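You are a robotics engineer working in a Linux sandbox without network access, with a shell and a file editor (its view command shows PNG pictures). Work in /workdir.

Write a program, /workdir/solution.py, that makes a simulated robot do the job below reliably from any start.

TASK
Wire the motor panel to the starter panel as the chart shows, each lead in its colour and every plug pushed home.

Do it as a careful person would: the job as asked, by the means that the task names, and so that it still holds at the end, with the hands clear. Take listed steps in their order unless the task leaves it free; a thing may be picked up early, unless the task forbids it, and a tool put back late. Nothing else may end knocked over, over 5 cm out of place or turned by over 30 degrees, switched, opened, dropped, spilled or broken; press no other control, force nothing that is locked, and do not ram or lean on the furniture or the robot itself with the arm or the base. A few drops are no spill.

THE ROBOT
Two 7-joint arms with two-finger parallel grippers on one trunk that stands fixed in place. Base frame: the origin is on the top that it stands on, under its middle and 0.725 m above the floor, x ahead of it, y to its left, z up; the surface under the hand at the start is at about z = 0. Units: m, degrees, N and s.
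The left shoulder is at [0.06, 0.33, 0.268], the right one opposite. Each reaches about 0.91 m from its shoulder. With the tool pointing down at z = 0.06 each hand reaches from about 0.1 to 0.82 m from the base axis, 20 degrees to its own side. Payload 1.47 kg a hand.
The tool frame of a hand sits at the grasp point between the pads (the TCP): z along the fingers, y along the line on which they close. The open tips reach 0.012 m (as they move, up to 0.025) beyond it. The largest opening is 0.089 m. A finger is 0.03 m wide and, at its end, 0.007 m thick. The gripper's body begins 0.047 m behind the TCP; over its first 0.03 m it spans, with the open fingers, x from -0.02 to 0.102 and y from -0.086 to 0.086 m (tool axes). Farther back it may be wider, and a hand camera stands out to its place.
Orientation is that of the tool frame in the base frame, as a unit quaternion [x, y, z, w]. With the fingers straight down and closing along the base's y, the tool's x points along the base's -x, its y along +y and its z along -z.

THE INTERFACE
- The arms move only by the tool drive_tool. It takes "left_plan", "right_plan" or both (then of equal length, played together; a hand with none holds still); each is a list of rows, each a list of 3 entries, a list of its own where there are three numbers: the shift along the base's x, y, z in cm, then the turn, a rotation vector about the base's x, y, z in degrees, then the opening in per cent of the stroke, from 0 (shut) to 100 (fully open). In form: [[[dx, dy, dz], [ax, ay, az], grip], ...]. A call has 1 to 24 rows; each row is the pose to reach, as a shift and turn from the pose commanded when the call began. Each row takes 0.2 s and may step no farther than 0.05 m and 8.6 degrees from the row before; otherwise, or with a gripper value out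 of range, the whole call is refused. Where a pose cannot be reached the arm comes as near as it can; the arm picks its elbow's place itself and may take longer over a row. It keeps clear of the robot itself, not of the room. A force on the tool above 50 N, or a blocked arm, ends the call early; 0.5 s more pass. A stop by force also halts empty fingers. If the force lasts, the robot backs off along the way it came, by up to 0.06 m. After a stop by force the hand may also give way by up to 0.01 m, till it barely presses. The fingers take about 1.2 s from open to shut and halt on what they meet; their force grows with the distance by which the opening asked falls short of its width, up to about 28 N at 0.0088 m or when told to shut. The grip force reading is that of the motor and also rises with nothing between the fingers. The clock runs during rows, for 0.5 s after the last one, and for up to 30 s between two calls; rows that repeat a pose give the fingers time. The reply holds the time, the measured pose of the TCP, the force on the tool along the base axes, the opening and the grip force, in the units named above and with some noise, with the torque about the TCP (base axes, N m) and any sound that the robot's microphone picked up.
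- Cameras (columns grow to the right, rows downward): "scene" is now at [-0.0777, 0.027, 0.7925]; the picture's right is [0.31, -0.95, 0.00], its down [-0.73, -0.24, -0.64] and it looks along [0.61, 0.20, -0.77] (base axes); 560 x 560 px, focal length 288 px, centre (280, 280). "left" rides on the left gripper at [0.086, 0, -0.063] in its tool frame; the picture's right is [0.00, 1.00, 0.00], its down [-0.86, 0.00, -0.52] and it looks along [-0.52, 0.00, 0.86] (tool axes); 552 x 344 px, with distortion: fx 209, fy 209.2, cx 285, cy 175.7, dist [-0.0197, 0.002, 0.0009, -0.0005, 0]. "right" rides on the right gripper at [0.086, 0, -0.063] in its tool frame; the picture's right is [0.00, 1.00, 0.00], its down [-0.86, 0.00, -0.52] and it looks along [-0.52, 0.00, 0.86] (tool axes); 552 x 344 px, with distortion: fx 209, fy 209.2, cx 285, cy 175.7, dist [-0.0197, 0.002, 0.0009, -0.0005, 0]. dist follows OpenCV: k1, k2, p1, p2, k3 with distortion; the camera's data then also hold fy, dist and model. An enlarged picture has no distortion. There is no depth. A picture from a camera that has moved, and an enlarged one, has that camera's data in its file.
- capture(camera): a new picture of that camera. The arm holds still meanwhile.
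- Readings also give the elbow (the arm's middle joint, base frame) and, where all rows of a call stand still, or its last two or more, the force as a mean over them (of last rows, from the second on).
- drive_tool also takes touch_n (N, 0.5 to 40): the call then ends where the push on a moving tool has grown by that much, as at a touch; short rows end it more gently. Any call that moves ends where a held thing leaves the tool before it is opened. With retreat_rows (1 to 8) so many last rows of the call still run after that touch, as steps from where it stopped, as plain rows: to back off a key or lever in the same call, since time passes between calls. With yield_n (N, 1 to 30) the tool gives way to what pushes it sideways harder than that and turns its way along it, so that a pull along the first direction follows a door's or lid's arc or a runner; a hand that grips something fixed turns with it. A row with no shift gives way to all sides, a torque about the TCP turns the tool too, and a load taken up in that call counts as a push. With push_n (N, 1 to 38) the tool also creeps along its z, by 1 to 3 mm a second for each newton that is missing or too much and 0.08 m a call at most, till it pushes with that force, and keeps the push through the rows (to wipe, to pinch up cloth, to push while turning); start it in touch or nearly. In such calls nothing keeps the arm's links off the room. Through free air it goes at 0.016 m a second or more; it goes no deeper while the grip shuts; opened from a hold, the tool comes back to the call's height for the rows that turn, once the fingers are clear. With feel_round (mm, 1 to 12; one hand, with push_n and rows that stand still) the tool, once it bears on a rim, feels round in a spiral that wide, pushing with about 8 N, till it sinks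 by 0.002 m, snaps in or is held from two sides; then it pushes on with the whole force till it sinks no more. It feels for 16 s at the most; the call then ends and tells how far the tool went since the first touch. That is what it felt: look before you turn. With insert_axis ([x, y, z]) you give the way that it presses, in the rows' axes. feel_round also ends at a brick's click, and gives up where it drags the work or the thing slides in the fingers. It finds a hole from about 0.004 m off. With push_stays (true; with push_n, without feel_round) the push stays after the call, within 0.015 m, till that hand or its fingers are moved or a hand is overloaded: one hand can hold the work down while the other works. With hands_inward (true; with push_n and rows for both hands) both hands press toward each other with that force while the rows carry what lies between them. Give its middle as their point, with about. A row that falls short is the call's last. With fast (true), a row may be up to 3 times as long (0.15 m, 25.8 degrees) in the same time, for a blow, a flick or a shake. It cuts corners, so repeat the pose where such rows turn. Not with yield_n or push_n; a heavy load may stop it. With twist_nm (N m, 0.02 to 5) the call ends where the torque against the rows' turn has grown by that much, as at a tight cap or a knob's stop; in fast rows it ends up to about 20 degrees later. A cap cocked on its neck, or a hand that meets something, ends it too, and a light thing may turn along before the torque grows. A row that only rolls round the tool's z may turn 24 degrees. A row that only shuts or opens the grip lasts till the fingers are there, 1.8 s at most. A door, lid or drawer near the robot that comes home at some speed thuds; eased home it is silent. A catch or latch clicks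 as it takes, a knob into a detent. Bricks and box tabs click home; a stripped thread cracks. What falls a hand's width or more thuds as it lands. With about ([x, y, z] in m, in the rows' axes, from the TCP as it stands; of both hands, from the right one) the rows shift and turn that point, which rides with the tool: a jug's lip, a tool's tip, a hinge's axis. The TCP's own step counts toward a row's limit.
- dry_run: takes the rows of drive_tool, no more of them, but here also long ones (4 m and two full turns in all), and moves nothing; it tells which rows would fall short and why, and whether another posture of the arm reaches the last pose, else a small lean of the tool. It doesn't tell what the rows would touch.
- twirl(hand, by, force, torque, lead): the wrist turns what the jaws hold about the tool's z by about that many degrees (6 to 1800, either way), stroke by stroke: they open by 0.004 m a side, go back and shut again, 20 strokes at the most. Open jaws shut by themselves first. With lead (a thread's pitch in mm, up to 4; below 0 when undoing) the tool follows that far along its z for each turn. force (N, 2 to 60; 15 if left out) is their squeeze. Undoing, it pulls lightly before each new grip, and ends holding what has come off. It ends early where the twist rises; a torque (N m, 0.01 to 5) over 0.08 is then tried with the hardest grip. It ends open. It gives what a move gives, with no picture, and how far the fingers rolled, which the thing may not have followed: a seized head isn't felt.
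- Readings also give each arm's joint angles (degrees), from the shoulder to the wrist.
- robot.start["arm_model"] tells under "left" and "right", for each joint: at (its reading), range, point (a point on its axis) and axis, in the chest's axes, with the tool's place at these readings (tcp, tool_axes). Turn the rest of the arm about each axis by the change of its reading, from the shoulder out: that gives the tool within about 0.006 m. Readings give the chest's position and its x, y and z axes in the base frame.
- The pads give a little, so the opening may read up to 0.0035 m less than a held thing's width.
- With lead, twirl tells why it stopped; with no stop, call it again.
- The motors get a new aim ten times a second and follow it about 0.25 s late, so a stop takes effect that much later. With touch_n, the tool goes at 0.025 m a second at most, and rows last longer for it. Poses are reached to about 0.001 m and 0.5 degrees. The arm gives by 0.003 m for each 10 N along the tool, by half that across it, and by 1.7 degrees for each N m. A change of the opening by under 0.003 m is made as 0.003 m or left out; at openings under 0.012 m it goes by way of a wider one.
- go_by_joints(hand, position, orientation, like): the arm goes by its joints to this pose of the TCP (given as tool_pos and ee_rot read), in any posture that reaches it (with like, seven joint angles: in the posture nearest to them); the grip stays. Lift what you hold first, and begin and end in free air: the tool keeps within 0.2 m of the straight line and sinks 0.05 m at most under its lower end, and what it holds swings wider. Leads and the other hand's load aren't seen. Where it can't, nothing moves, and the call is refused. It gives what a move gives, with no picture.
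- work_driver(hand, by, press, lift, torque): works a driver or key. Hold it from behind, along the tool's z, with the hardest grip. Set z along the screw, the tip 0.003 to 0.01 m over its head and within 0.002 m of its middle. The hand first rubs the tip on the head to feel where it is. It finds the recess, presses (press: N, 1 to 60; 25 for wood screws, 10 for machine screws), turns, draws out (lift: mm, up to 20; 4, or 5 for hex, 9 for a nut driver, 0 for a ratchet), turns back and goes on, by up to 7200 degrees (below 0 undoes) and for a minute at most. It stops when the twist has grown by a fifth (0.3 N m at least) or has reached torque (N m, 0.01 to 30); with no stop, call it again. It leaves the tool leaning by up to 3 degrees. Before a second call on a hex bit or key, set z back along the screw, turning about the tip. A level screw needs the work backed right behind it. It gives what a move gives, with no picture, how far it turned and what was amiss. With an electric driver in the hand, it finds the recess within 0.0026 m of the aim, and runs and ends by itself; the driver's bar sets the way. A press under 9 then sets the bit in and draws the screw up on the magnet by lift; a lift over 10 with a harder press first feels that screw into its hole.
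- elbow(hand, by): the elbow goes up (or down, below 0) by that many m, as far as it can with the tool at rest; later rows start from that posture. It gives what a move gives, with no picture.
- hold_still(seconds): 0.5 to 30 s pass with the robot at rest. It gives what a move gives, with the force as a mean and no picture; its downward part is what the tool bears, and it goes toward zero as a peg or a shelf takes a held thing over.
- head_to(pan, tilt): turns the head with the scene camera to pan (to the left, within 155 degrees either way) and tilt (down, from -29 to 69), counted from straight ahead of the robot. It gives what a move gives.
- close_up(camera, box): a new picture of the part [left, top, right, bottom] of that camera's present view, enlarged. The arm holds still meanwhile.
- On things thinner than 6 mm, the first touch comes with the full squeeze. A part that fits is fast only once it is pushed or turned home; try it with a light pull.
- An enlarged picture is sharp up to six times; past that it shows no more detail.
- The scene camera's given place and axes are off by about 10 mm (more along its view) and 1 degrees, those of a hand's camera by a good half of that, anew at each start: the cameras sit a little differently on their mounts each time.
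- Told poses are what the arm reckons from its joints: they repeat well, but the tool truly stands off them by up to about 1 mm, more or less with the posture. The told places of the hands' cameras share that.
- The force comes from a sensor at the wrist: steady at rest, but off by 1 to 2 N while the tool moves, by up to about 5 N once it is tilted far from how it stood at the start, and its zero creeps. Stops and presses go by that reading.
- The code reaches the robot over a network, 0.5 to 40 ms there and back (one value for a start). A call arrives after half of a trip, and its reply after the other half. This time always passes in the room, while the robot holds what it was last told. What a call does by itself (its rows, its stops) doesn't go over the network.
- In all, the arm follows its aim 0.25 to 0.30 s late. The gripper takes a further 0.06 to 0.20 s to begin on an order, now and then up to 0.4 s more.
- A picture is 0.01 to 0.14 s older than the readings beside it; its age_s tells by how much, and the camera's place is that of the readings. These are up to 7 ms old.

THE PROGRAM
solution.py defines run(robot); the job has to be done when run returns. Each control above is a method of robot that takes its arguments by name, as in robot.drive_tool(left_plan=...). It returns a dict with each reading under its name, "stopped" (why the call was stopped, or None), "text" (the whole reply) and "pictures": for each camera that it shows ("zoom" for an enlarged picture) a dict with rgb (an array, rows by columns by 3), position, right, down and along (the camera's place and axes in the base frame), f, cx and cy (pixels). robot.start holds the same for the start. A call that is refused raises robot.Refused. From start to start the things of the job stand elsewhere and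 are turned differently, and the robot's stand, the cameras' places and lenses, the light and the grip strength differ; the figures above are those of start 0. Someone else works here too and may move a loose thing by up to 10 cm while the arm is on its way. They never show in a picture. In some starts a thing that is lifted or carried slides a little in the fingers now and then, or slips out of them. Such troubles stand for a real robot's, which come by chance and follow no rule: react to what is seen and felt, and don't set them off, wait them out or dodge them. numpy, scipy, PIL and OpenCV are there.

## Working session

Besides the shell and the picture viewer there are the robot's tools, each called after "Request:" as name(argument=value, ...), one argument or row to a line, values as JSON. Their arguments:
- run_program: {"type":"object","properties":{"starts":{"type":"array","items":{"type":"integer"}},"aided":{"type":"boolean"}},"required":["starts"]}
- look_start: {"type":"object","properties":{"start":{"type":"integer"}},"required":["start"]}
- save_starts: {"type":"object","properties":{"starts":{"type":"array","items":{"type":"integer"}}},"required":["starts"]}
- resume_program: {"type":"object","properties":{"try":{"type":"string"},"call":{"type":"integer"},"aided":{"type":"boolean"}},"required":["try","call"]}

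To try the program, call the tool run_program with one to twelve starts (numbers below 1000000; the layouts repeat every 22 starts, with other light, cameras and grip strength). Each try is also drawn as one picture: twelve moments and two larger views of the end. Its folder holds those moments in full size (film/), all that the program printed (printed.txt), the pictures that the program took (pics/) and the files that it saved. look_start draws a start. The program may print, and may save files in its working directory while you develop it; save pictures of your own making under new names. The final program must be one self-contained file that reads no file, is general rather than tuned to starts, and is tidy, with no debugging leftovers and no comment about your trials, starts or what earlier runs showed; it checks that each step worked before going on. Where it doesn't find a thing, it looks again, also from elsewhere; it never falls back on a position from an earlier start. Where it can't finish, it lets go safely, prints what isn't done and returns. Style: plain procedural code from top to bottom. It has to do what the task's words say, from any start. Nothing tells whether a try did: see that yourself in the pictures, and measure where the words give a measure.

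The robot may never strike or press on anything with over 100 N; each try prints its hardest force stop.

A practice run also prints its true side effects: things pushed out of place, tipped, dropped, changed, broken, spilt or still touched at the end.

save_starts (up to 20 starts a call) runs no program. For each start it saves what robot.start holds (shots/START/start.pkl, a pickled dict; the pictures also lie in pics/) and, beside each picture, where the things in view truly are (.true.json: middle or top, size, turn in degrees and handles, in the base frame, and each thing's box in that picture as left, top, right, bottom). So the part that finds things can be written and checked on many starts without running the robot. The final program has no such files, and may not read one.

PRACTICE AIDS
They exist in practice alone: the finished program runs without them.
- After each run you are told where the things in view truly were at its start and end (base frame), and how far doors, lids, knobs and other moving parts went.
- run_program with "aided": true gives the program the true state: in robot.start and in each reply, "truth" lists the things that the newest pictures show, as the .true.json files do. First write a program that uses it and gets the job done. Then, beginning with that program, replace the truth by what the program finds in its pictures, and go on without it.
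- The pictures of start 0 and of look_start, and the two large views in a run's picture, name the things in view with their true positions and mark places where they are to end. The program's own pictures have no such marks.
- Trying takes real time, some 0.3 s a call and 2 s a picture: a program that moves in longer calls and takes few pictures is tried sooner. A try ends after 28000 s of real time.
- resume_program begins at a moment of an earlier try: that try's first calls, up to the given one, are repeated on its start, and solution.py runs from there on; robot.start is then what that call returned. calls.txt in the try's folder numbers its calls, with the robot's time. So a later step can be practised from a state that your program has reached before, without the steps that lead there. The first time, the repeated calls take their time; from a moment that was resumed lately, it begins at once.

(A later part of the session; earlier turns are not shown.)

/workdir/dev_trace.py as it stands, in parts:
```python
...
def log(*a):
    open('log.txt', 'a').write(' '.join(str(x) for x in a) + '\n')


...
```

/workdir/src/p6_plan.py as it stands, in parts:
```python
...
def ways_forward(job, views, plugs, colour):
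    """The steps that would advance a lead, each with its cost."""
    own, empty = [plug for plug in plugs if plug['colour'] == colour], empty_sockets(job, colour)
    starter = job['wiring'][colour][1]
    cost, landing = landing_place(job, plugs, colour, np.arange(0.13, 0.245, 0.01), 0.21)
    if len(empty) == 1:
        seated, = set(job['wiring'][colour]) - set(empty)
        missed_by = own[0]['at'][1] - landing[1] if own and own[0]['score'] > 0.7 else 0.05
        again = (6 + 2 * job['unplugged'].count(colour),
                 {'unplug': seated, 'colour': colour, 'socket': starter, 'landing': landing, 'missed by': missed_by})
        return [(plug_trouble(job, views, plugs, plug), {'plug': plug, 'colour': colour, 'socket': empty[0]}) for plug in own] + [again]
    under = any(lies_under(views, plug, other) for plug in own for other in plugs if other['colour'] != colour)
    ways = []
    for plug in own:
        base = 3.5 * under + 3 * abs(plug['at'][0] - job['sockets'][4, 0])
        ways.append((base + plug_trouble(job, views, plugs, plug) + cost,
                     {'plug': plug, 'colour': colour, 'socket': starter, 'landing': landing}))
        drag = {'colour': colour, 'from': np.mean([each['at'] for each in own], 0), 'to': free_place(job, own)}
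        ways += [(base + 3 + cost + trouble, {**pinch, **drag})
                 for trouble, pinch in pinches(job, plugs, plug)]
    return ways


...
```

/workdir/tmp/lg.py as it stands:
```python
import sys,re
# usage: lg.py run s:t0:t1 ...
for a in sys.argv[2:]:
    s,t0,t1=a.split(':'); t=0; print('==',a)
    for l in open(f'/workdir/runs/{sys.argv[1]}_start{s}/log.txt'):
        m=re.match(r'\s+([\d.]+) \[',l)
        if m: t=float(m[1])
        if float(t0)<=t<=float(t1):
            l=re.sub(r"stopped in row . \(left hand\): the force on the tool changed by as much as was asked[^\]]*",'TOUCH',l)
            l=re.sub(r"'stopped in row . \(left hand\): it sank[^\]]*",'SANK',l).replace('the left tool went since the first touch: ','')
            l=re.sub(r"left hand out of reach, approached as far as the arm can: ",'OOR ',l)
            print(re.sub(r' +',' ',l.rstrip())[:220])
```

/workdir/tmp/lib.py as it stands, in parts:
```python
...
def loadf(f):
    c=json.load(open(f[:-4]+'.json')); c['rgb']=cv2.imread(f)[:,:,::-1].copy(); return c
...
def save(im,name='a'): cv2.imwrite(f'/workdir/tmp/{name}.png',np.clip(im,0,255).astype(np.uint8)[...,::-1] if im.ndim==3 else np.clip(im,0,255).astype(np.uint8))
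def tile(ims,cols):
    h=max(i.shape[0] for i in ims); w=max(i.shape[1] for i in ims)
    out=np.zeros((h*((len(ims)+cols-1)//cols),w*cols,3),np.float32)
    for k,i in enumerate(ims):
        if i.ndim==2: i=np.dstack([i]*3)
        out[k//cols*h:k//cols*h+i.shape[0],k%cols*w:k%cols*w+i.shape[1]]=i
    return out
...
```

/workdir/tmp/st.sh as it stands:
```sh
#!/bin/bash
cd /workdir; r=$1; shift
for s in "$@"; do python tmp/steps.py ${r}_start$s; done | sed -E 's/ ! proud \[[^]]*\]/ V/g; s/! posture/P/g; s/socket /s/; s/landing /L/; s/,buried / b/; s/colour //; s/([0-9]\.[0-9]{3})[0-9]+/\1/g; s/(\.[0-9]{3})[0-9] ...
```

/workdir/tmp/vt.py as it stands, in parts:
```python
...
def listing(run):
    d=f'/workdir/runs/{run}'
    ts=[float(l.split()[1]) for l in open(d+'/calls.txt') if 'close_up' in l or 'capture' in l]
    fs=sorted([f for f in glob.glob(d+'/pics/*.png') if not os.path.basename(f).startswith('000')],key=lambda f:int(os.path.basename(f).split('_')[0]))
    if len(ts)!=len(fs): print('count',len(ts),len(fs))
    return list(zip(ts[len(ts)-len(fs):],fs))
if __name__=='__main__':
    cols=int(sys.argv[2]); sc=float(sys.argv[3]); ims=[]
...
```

```bash
cd /workdir/tmp; python - <<'E'
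import re
for s,c in ((35,'brown'),(45,'blue'),(45,'yellow'),(47,'black')):
    L=open(f'/workdir/runs/024_start{s}/log.txt').read().split('\n')
    i=next(k for k,l in enumerate(L) if l.startswith('STEP '+c)); print(s,L[i])
    for l in L[i+3:i+10]: print(re.sub(r"stopped in row . \(left hand\): the force on the tool changed by as much as was asked[^\]]*",'TOUCH',re.sub(' +',' ',l)).split(' J ')[0][:170])
E
./st.sh 023 28 31 | tail -48 | cut -c1-150
```

```text
35 STEP brown [0.522 0.349] (-93.5, 0, 0) 0.201375 [0.509 0.149] [0.509 0.29 ]
 48.4 [0.5217, 0.3499, 0.0486] [-93. -0. 0.] F [-0.3, 0.0, 0.3] w 0.0152
 50.1 [0.523, 0.3496, 0.0278] [-94. -0. 0.] F [-0.3, -0.1, 1.2] w 0.0152 ["TOUCH]
 51.5 [0.5219, 0.3492, 0.0278] [-94. -0. 0.] F [-0.2, -0.2, 0.5] w 0.0012
 52.7 [0.5219, 0.3495, 0.0275] [-94. -0. -0.] F [0.1, 0.1, 0.2] w 0.0212
 54.2 [0.5219, 0.3492, 0.0525] [-94. -0. -0.] F [0.0, 0.0, 0.3] w 0.0212
 55.4 [0.5223, 0.3497, 0.1455] [-94. -0. -0.] F [-0.1, 0.2, 0.2] w 0.0212
! posture 111.8
45 STEP blue [0.56  0.312] (-81.0, 0, 0) 0.201375 [0.569 0.118] [0.569 0.31 ]
 109.4 [0.5605, 0.3123, 0.0489] [-81. 0. -0.] F [-0.1, 0.3, 0.3] w 0.0151
 110.8 [0.5607, 0.3127, 0.0379] [-81. 0. -0.] F [-0.2, -0.1, 1.4] w 0.0151 ["TOUCH]
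 111.7 [0.5606, 0.3127, 0.0379] [-81. 0. -0.] F [0.3, 0.1, 0.3] w 0.0211
 113.3 [0.5604, 0.3119, 0.0629] [-81. 0. -0.] F [-0.3, 0.3, -0.2] w 0.0211
 114.5 [0.5598, 0.3118, 0.1445] [-81. -0. 0.] F [-0.3, 0.3, 0.1] w 0.0211
 117.7 [0.5696, 0.2089, 0.2753] [ 0. -16. -0.] F [-0.1, 0.4, 0.3] w 0.0888
 150.1 [0.5698, 0.2089, 0.2757] [ 0. -16. -0.] F [-0.1, 0.5, 0.1] w 0.0888
45 STEP yellow [0.239 0.438] (-84.99999999999989, 10, 0) 0.201375 [0.201 0.253] [0.335 0.29 ]
 282.1 [0.2368, 0.4377, 0.0506] [-85. 10. 0.] F [-0.2, 0.1, -0.2] w 0.0149
 283.6 [0.2339, 0.4379, 0.0257] [-85. 10. 0.] F [0.1, -0.2, 0.3] w 0.0149
 284.6 [0.2318, 0.4371, 0.0153] [-85. 10. -0.] F [-0.5, 0.3, 0.4] w 0.0149
 285.8 [0.2327, 0.4374, 0.0151] [-85. 10. -0.] F [-0.7, 0.5, 0.4] w 0.0
 286.9 [0.2327, 0.4374, 0.0151] [-85. 10. -0.] F [-0.5, 0.4, 0.3] w 0.0208
 288.5 [0.237, 0.4379, 0.0399] [-85. 10. 0.] F [-0.6, 0.0, 0.0] w 0.0208
 289.7 [0.2362, 0.4382, 0.1449] [-85. -0. -0.] F [-0.6, 0.3, 0.1] w 0.0208
47 STEP black [0.715 0.263] (-66.99999999999989, 0, 0) 0.201375 [0.818 0.089] [0.7  0.29]
 228.6 [0.7155, 0.2625, 0.0477] [-67. 0. -0.] F [0.0, 0.2, 0.0] w 0.0148
 230.3 [0.7158, 0.2629, 0.0289] [-67. 0. -0.] F [-0.3, 0.4, 1.4] w 0.0148 ["TOUCH]
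 231.5 [0.7158, 0.263, 0.0289] [-67. 0. -0.] F [-0.1, 0.3, 0.4] w 0.0
 232.7 [0.7155, 0.2639, 0.0292] [-67. -0. 0.] F [0.2, 0.0, 0.8] w 0.0208
 234.2 [0.7155, 0.2635, 0.0532] [-67. 0. -0.] F [0.0, 0.3, 0.0] w 0.0208
 235.4 [0.7148, 0.2628, 0.1447] [-67. 0. 0.] F [-0.2, 0.1, -0.2] w 0.0208
 238.6 [0.715, 0.2101, 0.2772] [ 0. -16. 10.] F [0.1, 0.3, -0.2] w 0.0889
6 L211 t331 red,.662,.191,2,s10,L.392,.299 lay 15 -1 [0.02 0.07] f S
7 L243 t400 red,.409,.302,-87,s2 f S
8 L276 t439 point .488,.381,pose -69.0,0,brown,L.524,.299 bTrue t THUD |sv5
9 L309 t520 point .25 ,.422,pose -89.0,10,grey,L.456,.299 bFalse P -93.0 |sv5
10 L343 t601 point .673,.259,pose -183.999,0,grey,L.456,.299 bTrue t P -78.9 |sv5
11 L370 t651 grey,.482,.291,-85,s11,L.456,.299 lay 15 -1 [0.02 0.07] f S |sv5
12 L414 t748 grey,.468,.299,-106,s4 ! no hole ! no hole ! not inserted t P -78.7 |sv5
13 L458 t848 grey,.468,.298,-102,s4 ! no hole ! no hole ! not inserted t |sv5
14 L499 t946 grey,.461,.296,-96,s4 ! no hole ! no hole ! not inserted |sv5
15 L540 t1042 grey,.464,.294,-94,s4 ! no hole ! no hole ! not inserted P -72.1 |sv5
16 L584 t1141 grey,.467,.293,-93,s4 ! no hole ! no hole ! not inserted |sv5
17 L625 t1238 grey,.469,.292,-93,s4 ! no hole ! no hole ! not inserted |sv5
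18 L666 t1333 grey,.472,.29 ,-92,s4 ! no hole ! no hole ! not inserted P -66.6 |sv5
19 L710 t1429 grey,.475,.289,-90,s4 ! no hole ! no hole ! not inserted |sv5
20 L751 t1521 grey,.477,.287,-88,s4 ! no hole ! no hole ! not inserted |sv5
21 L792 t1614 un 11,grey,s11,L.476,.299,missed by -.013 POP lay 15 0 [-0.02 0.062] f S |sv5
22 L835 t1706 un 11,grey,s11,L.436,.299,missed by .05 POP lay 15 0 [-0.02 0.092] f S |sv5 |sv5
23 L892 t1830 un 11,grey,s11,L.496,.299,missed by -.037 POP lay 15 0 [-0.02 0.069] f S
24 L925 t1901 grey,.556,.364,-127,s4 P -92.1 |sv5
25 L958 t1952 grey,.555,.366,-128,s4 P -97.6 |sv5
26 L991 t2002 grey,.558,.367,-130,s4 P -96.7 |sv5
27 L1024 t2050 grey,.559,.368,-130,s4 P -96.4 |sv5 |sv5
28 L1069 t2126 un 11,grey,s11,L.516,.299,missed by .070 POP lay 15 0 [-0.02 0.099] f S |sv5
29 L1110 t2219 point .679,.37 ,pose -58.5,0,black,L.54 ,.299 bFalse t P -105.9 |sv5
30 L1134 t2266 point .675,.358,pose -23.000,0,black,L.54 ,.299 bFalse t
== 023_start31
1 L29 t33 green,.415,.13 ,0,s7,L.38,.3 lay 15 1 [-0.02 0.07] f ! by neck ! pull out ! not inserted
2 L90 t132 green,.407,.253,-80,s7,L.38,.3 lay 15 -1 [0.02 0.07] f S
3 L124 t209 green,.378,.288,-100,s0 f S
4 L161 t250 blue,.582,.164,9,s8,L.364,.3 lay 15 -1 [0.02 0.07] f S
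5 L208 t332 blue,.366,.312,-102,s3 ! no hole ! no hole ! not inserted
6 L254 t411 blue,.368,.311,-103,s3 f S
7 L288 t455 black,.752,.221,-20,s12,L.56,.3 lay 15 -1 [0.02 0.07] f S
8 L321 t527 black,.579,.295,-109,s5 f S
9 L353 t565 yellow,.123,.004,29,s9,L.398,.3 lay 15 -1 [0.02 0.07] f S
10 L397 t646 yellow,.405,.284,-96,s1 f S
11 L428 t688 point .476,.402,pose -9.0,0,brown,L.524,.3 bTrue
12 L458 t754 brown,.554,.346,-93,s13,L.524,.3 lay 15 -1 [0.02 0.07] ! no hole ! no hole ! not inserted P -91.3
13 L504 t852 brown,.751,.273,59,s13,L.544,.3 lay 15 -1 [0.02 0.07] f ! by neck ! pull out ! not inserted
14 L558 t955 point .296,.404,pose -101.0,0,grey,L.456,.3 bTrue P -87.8 ! refused it found no way there; nothing moved P -114.2
15 L592 t1027 point .687,.339,pose -79.5,0,red,L.422,.3 bTrue t
16 L618 t1085 brown,.57 ,.264,-66,s13,L.494,.3 lay 15 -1 [0.02 0.07] f ! by neck ! pull out ! not inserted
17 L670 t1181 brown,.553,.323,-88,s13,L.494,.3 lay 15 -1 [0.02 0.07] f ! no hole f ! no hole ! not inserted
18 L712 t1268 brown,.727,.278,80,s13,L.494,.3 lay 15 1 [-0.02 0.07] f ! by neck S
19 L767 t1369 un 13,brown,s13,L.514,.3,missed by -.044 POP lay 15 0 [-0.02 0.043] f S
20 L800 t1443 brown,.532,.288,-106,s6 f ! by neck S |sv5
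21 L853 t1518 grey,.619,.23 ,9,s11,L.476,.3 lay 15 1 [-0.02 0.07] f S
22 L892 t1592 grey,.517,.274,-87,s4 f S P -61.3 |sv5
```

```bash
cd /workdir/tmp; python lg.py 023 28:752:800 | grep -v "yaw\|plan" | sed 's/ J .*//' | cut -c1-210; python - <<'E'
from lib import *
from vt import listing
ims=[]
for run,t0,t1 in (('023_start28',700,900),('023_start31',40,100),('023_start31',330,440)):
    for t,f in listing(run):
        c=loadf(f)
        if t0<t<t1 and abs(c['f']-209*552/160)<15:
            im=cv2.resize(c['rgb'],(414,258),interpolation=cv2.INTER_AREA); cv2.putText(im,'%s %d'%(run[-2:],t),(3,14),0,.5,(255,0,255),1); ims.append(im)
save(tile(ims,4))
E
```

```text
== 28:752:800
 755.2 [0.4594, 0.3014, 0.145] [-106. 0. -0.] F [0.4, 0.2, -0.5] w 0.0212
 near [(array([0.4675, 0.3002]), -106, 0.89, 0.0)]
 756.5 [0.4781, 0.2976, 0.0994] [-105. 0. -0.] F [-0.3, -0.2, -0.6] w 0.0212
 760.7 [0.4788, 0.2965, 0.027] [-106. -0. 0.] F [0.1, 0.0, -0.1] w 0.0212
 762.0 [0.4788, 0.2965, 0.027] [-106. -0. 0.] F [-0.1, 0.3, -0.4] w 0.0122
 763.1 [0.4787, 0.2968, 0.145] [-106. -0. -0.] F [0.3, 0.9, -0.1] w 0.0122
 766.7 [0.4022, 0.1359, 0.1448] [-0. -0. 0.] F [0.5, 0.4, -0.2] w 0.013
 767.6 [0.4019, 0.1266, 0.0905] [-0. 0. -0.] F [0.2, -0.2, 0.0] w 0.013
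 769.0 [0.403, 0.1195, 0.0714] [-0. -0. 0.] F [0.2, 0.1, -0.1] w 0.013
 786.5 [0.4029, 0.1127, 0.0709] [ 0. -0. -0.] F [0.7, 10.1, 2.4] w 0.0122 ['[0.0001, 0.0, 0.0]']
! no hole
 787.2 [0.4007, 0.1337, 0.0713] [-0. 0. 0.] F [-0.2, 0.1, -0.1] w 0.0122
 788.3 [0.403, 0.1207, 0.0709] [-0. -0. 0.] F [-0.2, 0.2, 0.2] w 0.0122
```

View /workdir/tmp/a.png

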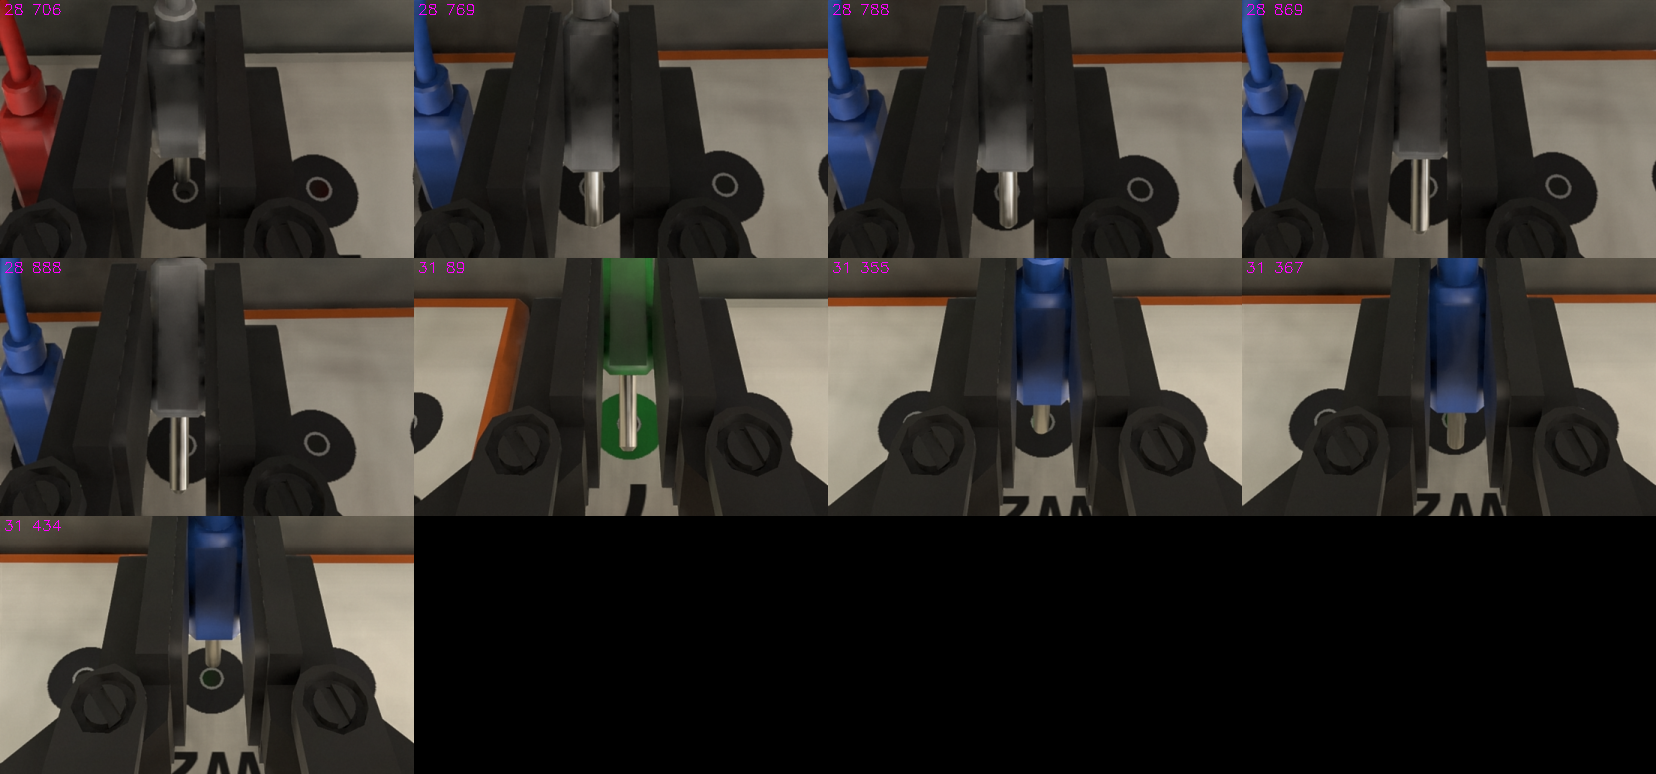

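```bash
cd /workdir/tmp; python - <<'E'
import re,glob
for d in sorted(glob.glob('/workdir/runs/023_*')):
    L=open(d+'/log.txt').read().split('\n'); out=[]
    idx=[i for i,l in enumerate(L) if l.startswith('STEP')]+[len(L)]
    for i,j in zip(idx,idx[1:]):
        if "'plug'" not in L[i]: continue
        w=[]
        for l in L[i:j]:
            if 'first touch' in l: break
            m=re.search(r' w (0\.01[0-4]\d*)',l)
            if m and (not w or w[-1]!=m[1][3:]): w.append(m[1][3:])
        T=' '.join(L[i:j])
        out.append('>'.join(x.ljust(3,'0') for x in w)+('N'*T.count('! no hole'))+('k'*T.count('! by neck'))+('P'*T.count('! pull out')))
    print(d[-2:],*out)
E
python vt.py 023_start28 3 1.0 722-757
```

```text
26 124 124 124k 124 124 124 124 124 124k 124 124 124
27 125 125 125 125 125 125 125 125 125k 125 125 125 125 125
28 122 122>130>122 122 122>130>122 122 122>130>122 122>130>122 122>130NN 122NN 122NN 122NN 122NN 122NN 122>130>122NN 122>130>122NN 122>130>122NN 144 144 144 144
29
31 124>127>124kP 124 124 124 124NN 124 124 124 124 124 124NN 124kP 124kP 124NN 124>127>124>127>124k 124k 124 124
32 122 122 122 122 122 122 122 122 122 122 122NN 122 122 122>129>122 136>139 122k
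35
37 126 126>129>126 126 126>129>126 126>129>126k 126 126 126>129>126 129>126>129>126 126 126>129>126 126 126>129>126NN 126kP
38 123 123 123 123 123 123 123 123 123 123
39 125 125 125 125>127>125 125 125 125 125>127>125 125 127>125>127>125 127>125NkP 125 125
40 125 127>125 125k 125>127>125 125 125>127>125 125>127>125 125>127>125 125>127>125 125>127>125 125>127>125 125>127>125
43 124 124>128>124 124 124>128>124 124 124>128>124 124NN 124 124 124 124>128>124 124 124>128>124
```

View /workdir/tmp/a.png

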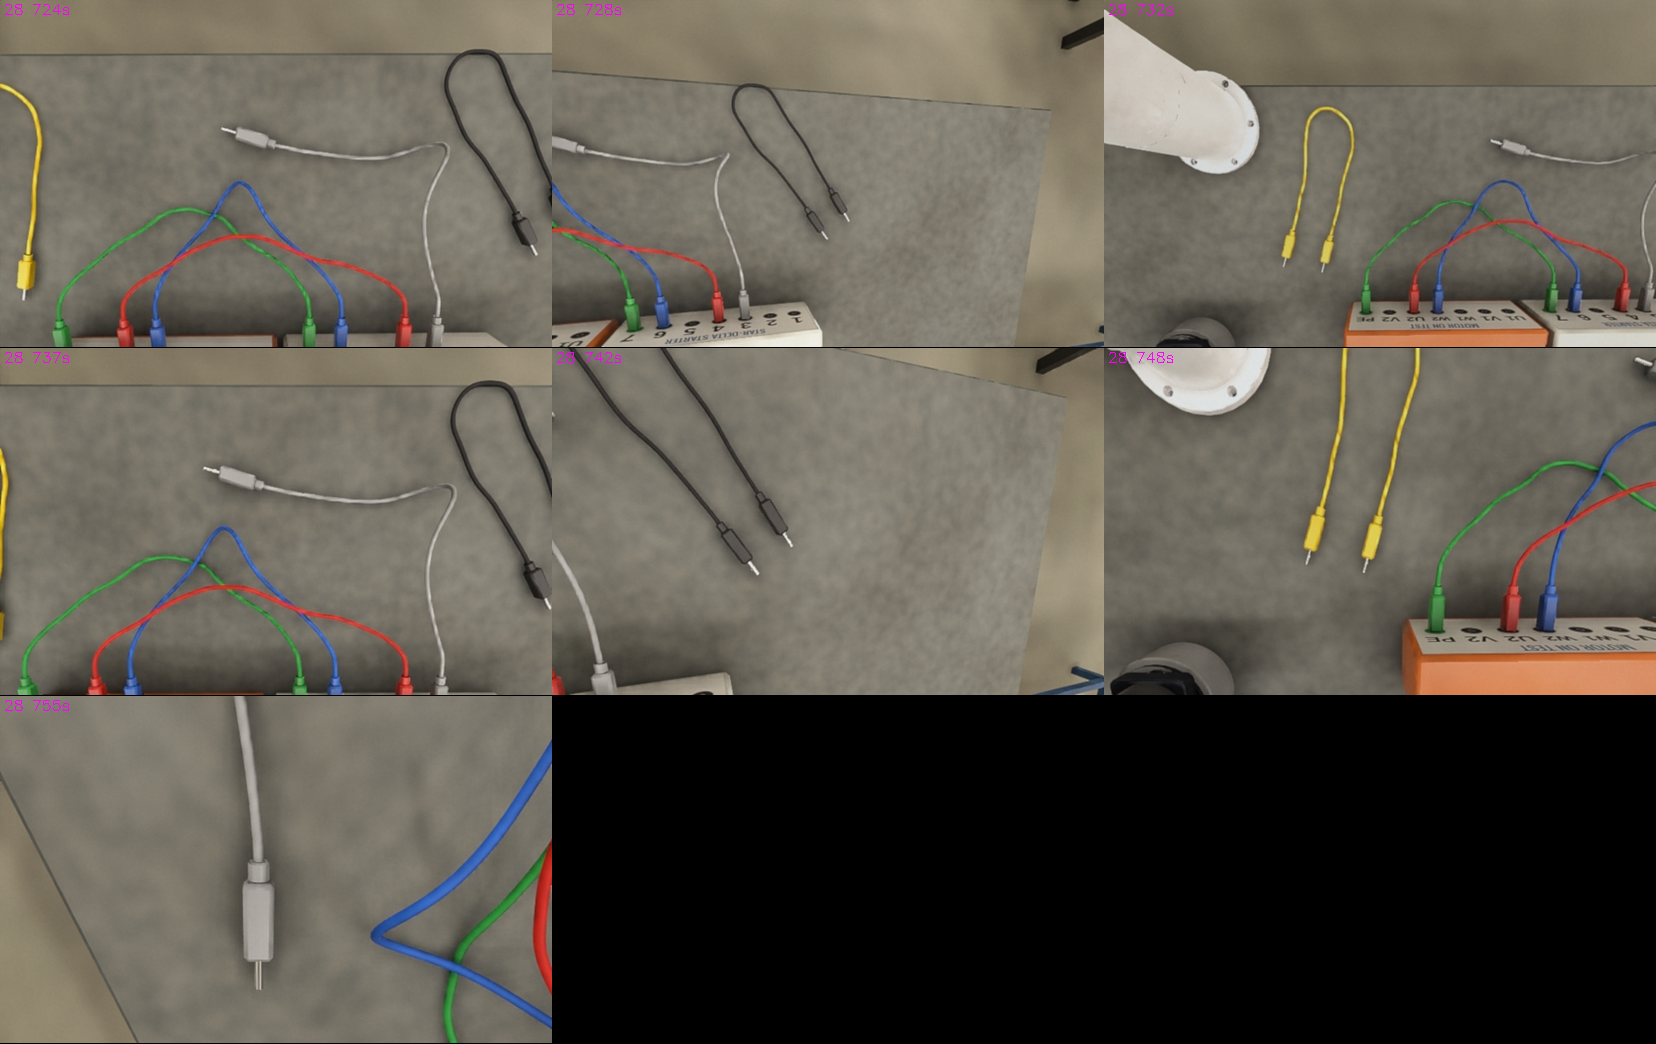

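```bash
cd /workdir/tmp; cat > tilt.py <<'E'
import sys,re
from lib import *
from vt import listing
def cases(pat):
    for d in sorted(glob.glob('/workdir/runs/'+pat)):
        run=os.path.basename(d); L=open(d+'/log.txt').read().split('\n'); PL=listing(run)
        idx=[i for i,l in enumerate(L) if l.startswith('STEP')]+[len(L)]
        for i,j in zip(idx,idx[1:]):
            if "'socket'" not in L[i]: continue
            T=' '.join(L[i:j]); lab=('N'*T.count('! no hole'))+('k'*T.count('! by neck'))+('P'*T.count('! pull out'))
            k=next((k for k in range(i,j) if 'first touch' in L[k]),None)
            if k is None: continue
            t=float(L[k-1].split()[0]); f=min(PL,key=lambda x:abs(x[0]-t))[1]
            yield run,t,f,lab,'landing' in L[i],'unplug' in L[i]
if __name__=='__main__':
    ims=[];n=0
    for run,t,f,lab,first,un in cases(sys.argv[1]):
        n+=1
        if not lab and n%9: continue
        im=np.ascontiguousarray(loadf(f)['rgb'][:,190:330]); im=np.clip(255*(im/255.)**.7,0,255).astype(np.uint8)
        cv2.putText(im,'%s %d %s'%(run[-2:],t,'u' if un else '1' if first else '2'),(3,14),0,.5,(255,255,0),1); cv2.putText(im,lab,(3,32),0,.6,(255,0,255),2); ims.append(im)
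    save(tile(ims,13)); print(n)
E
python tilt.py '023_*'
```

```text
157
```

View /workdir/tmp/a.png

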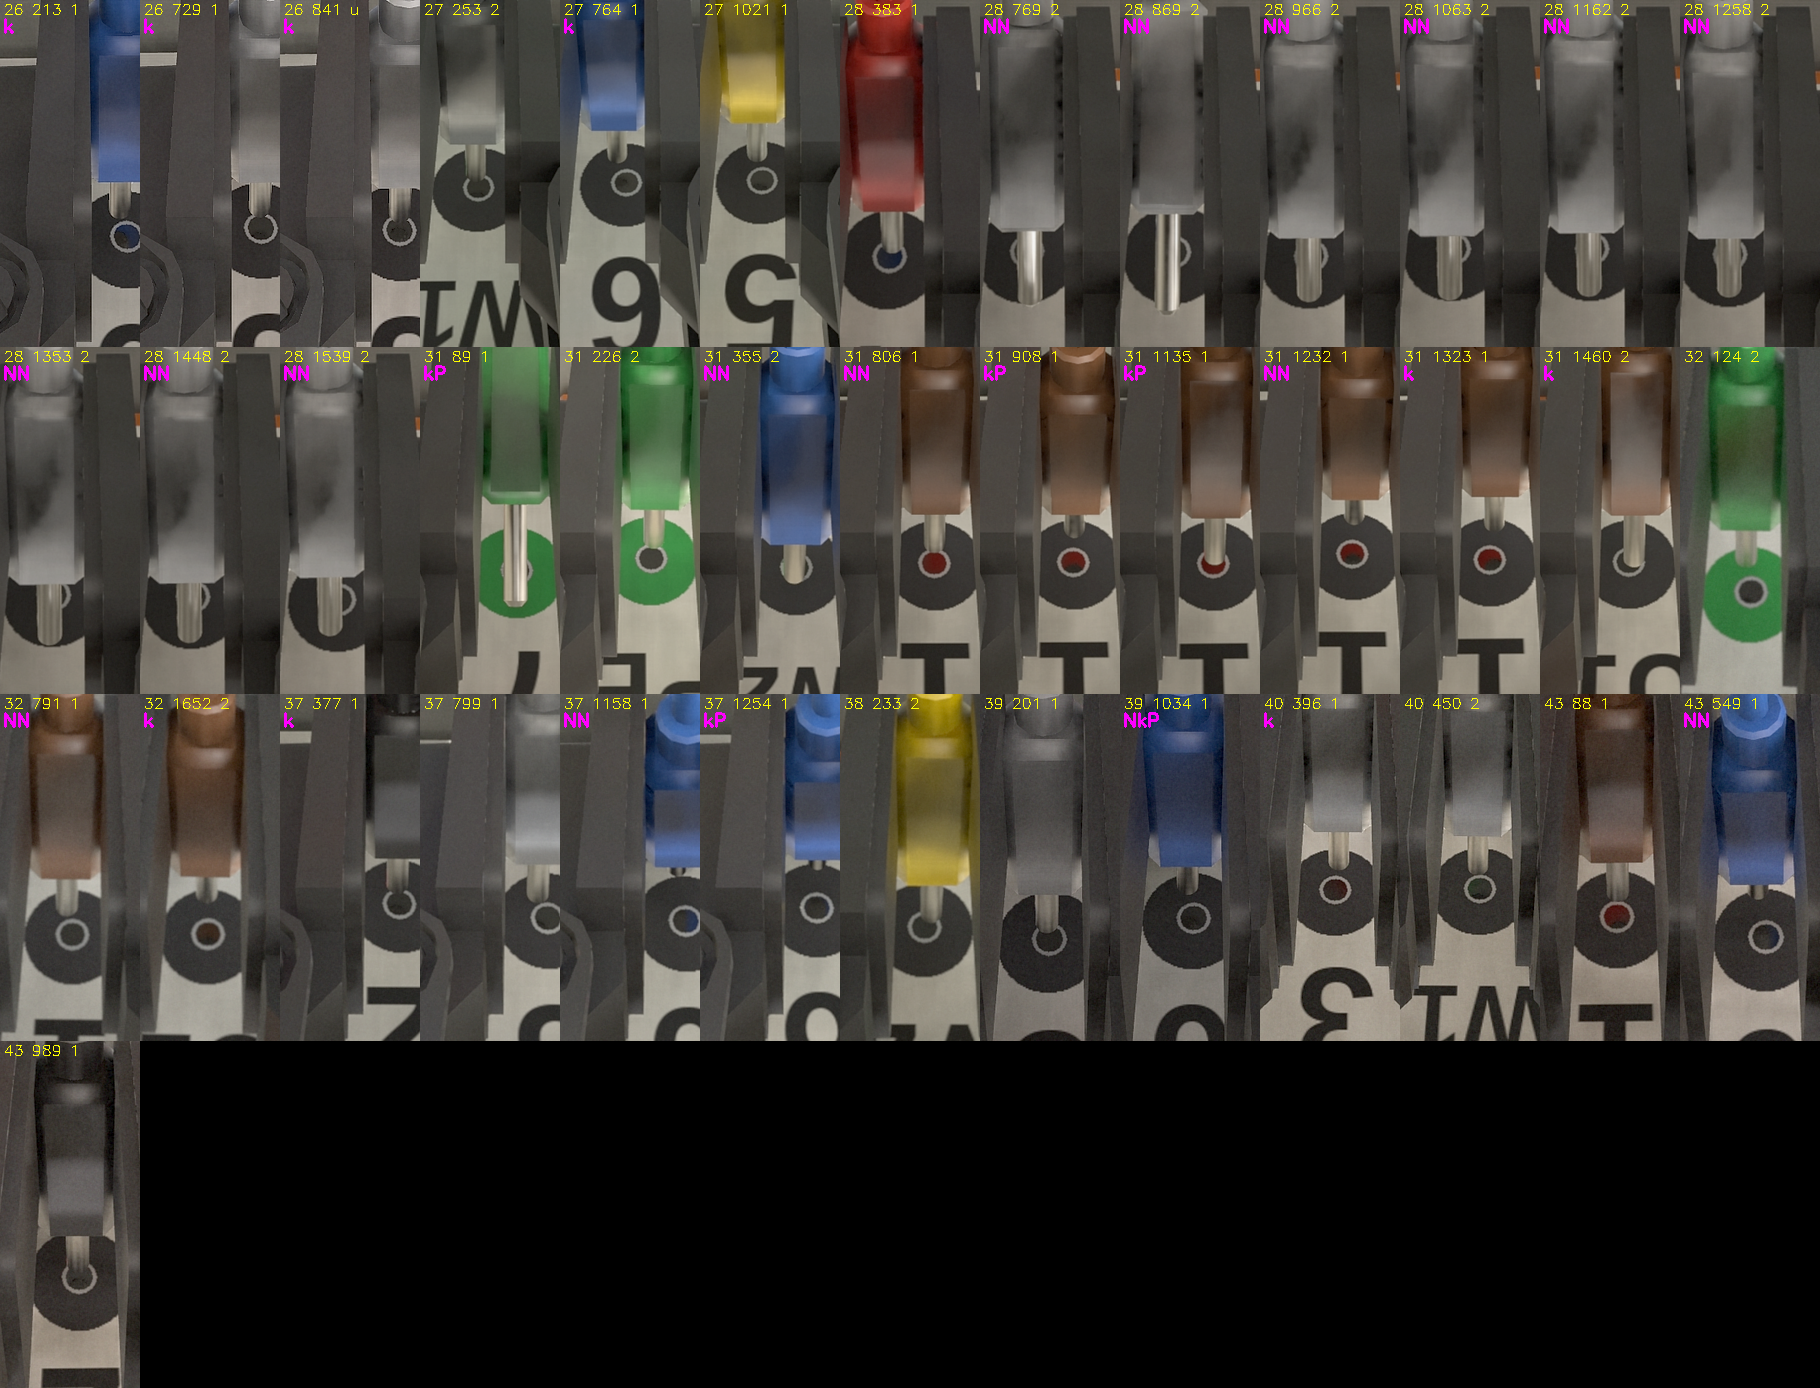

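```bash
cd /workdir/tmp; python - <<'E'
from lib import *
from vt import listing
ims=[]
for s,ts in ((29,(72,135,255)),(47,(72,135,305))):
    PL=listing(f'024_start{s}')
    for t in ts: ims.append(loadf(min(PL,key=lambda x:abs(x[0]-t))[1])['rgb'])
save(tile(ims,3))
E
```

```text
(no output)
```

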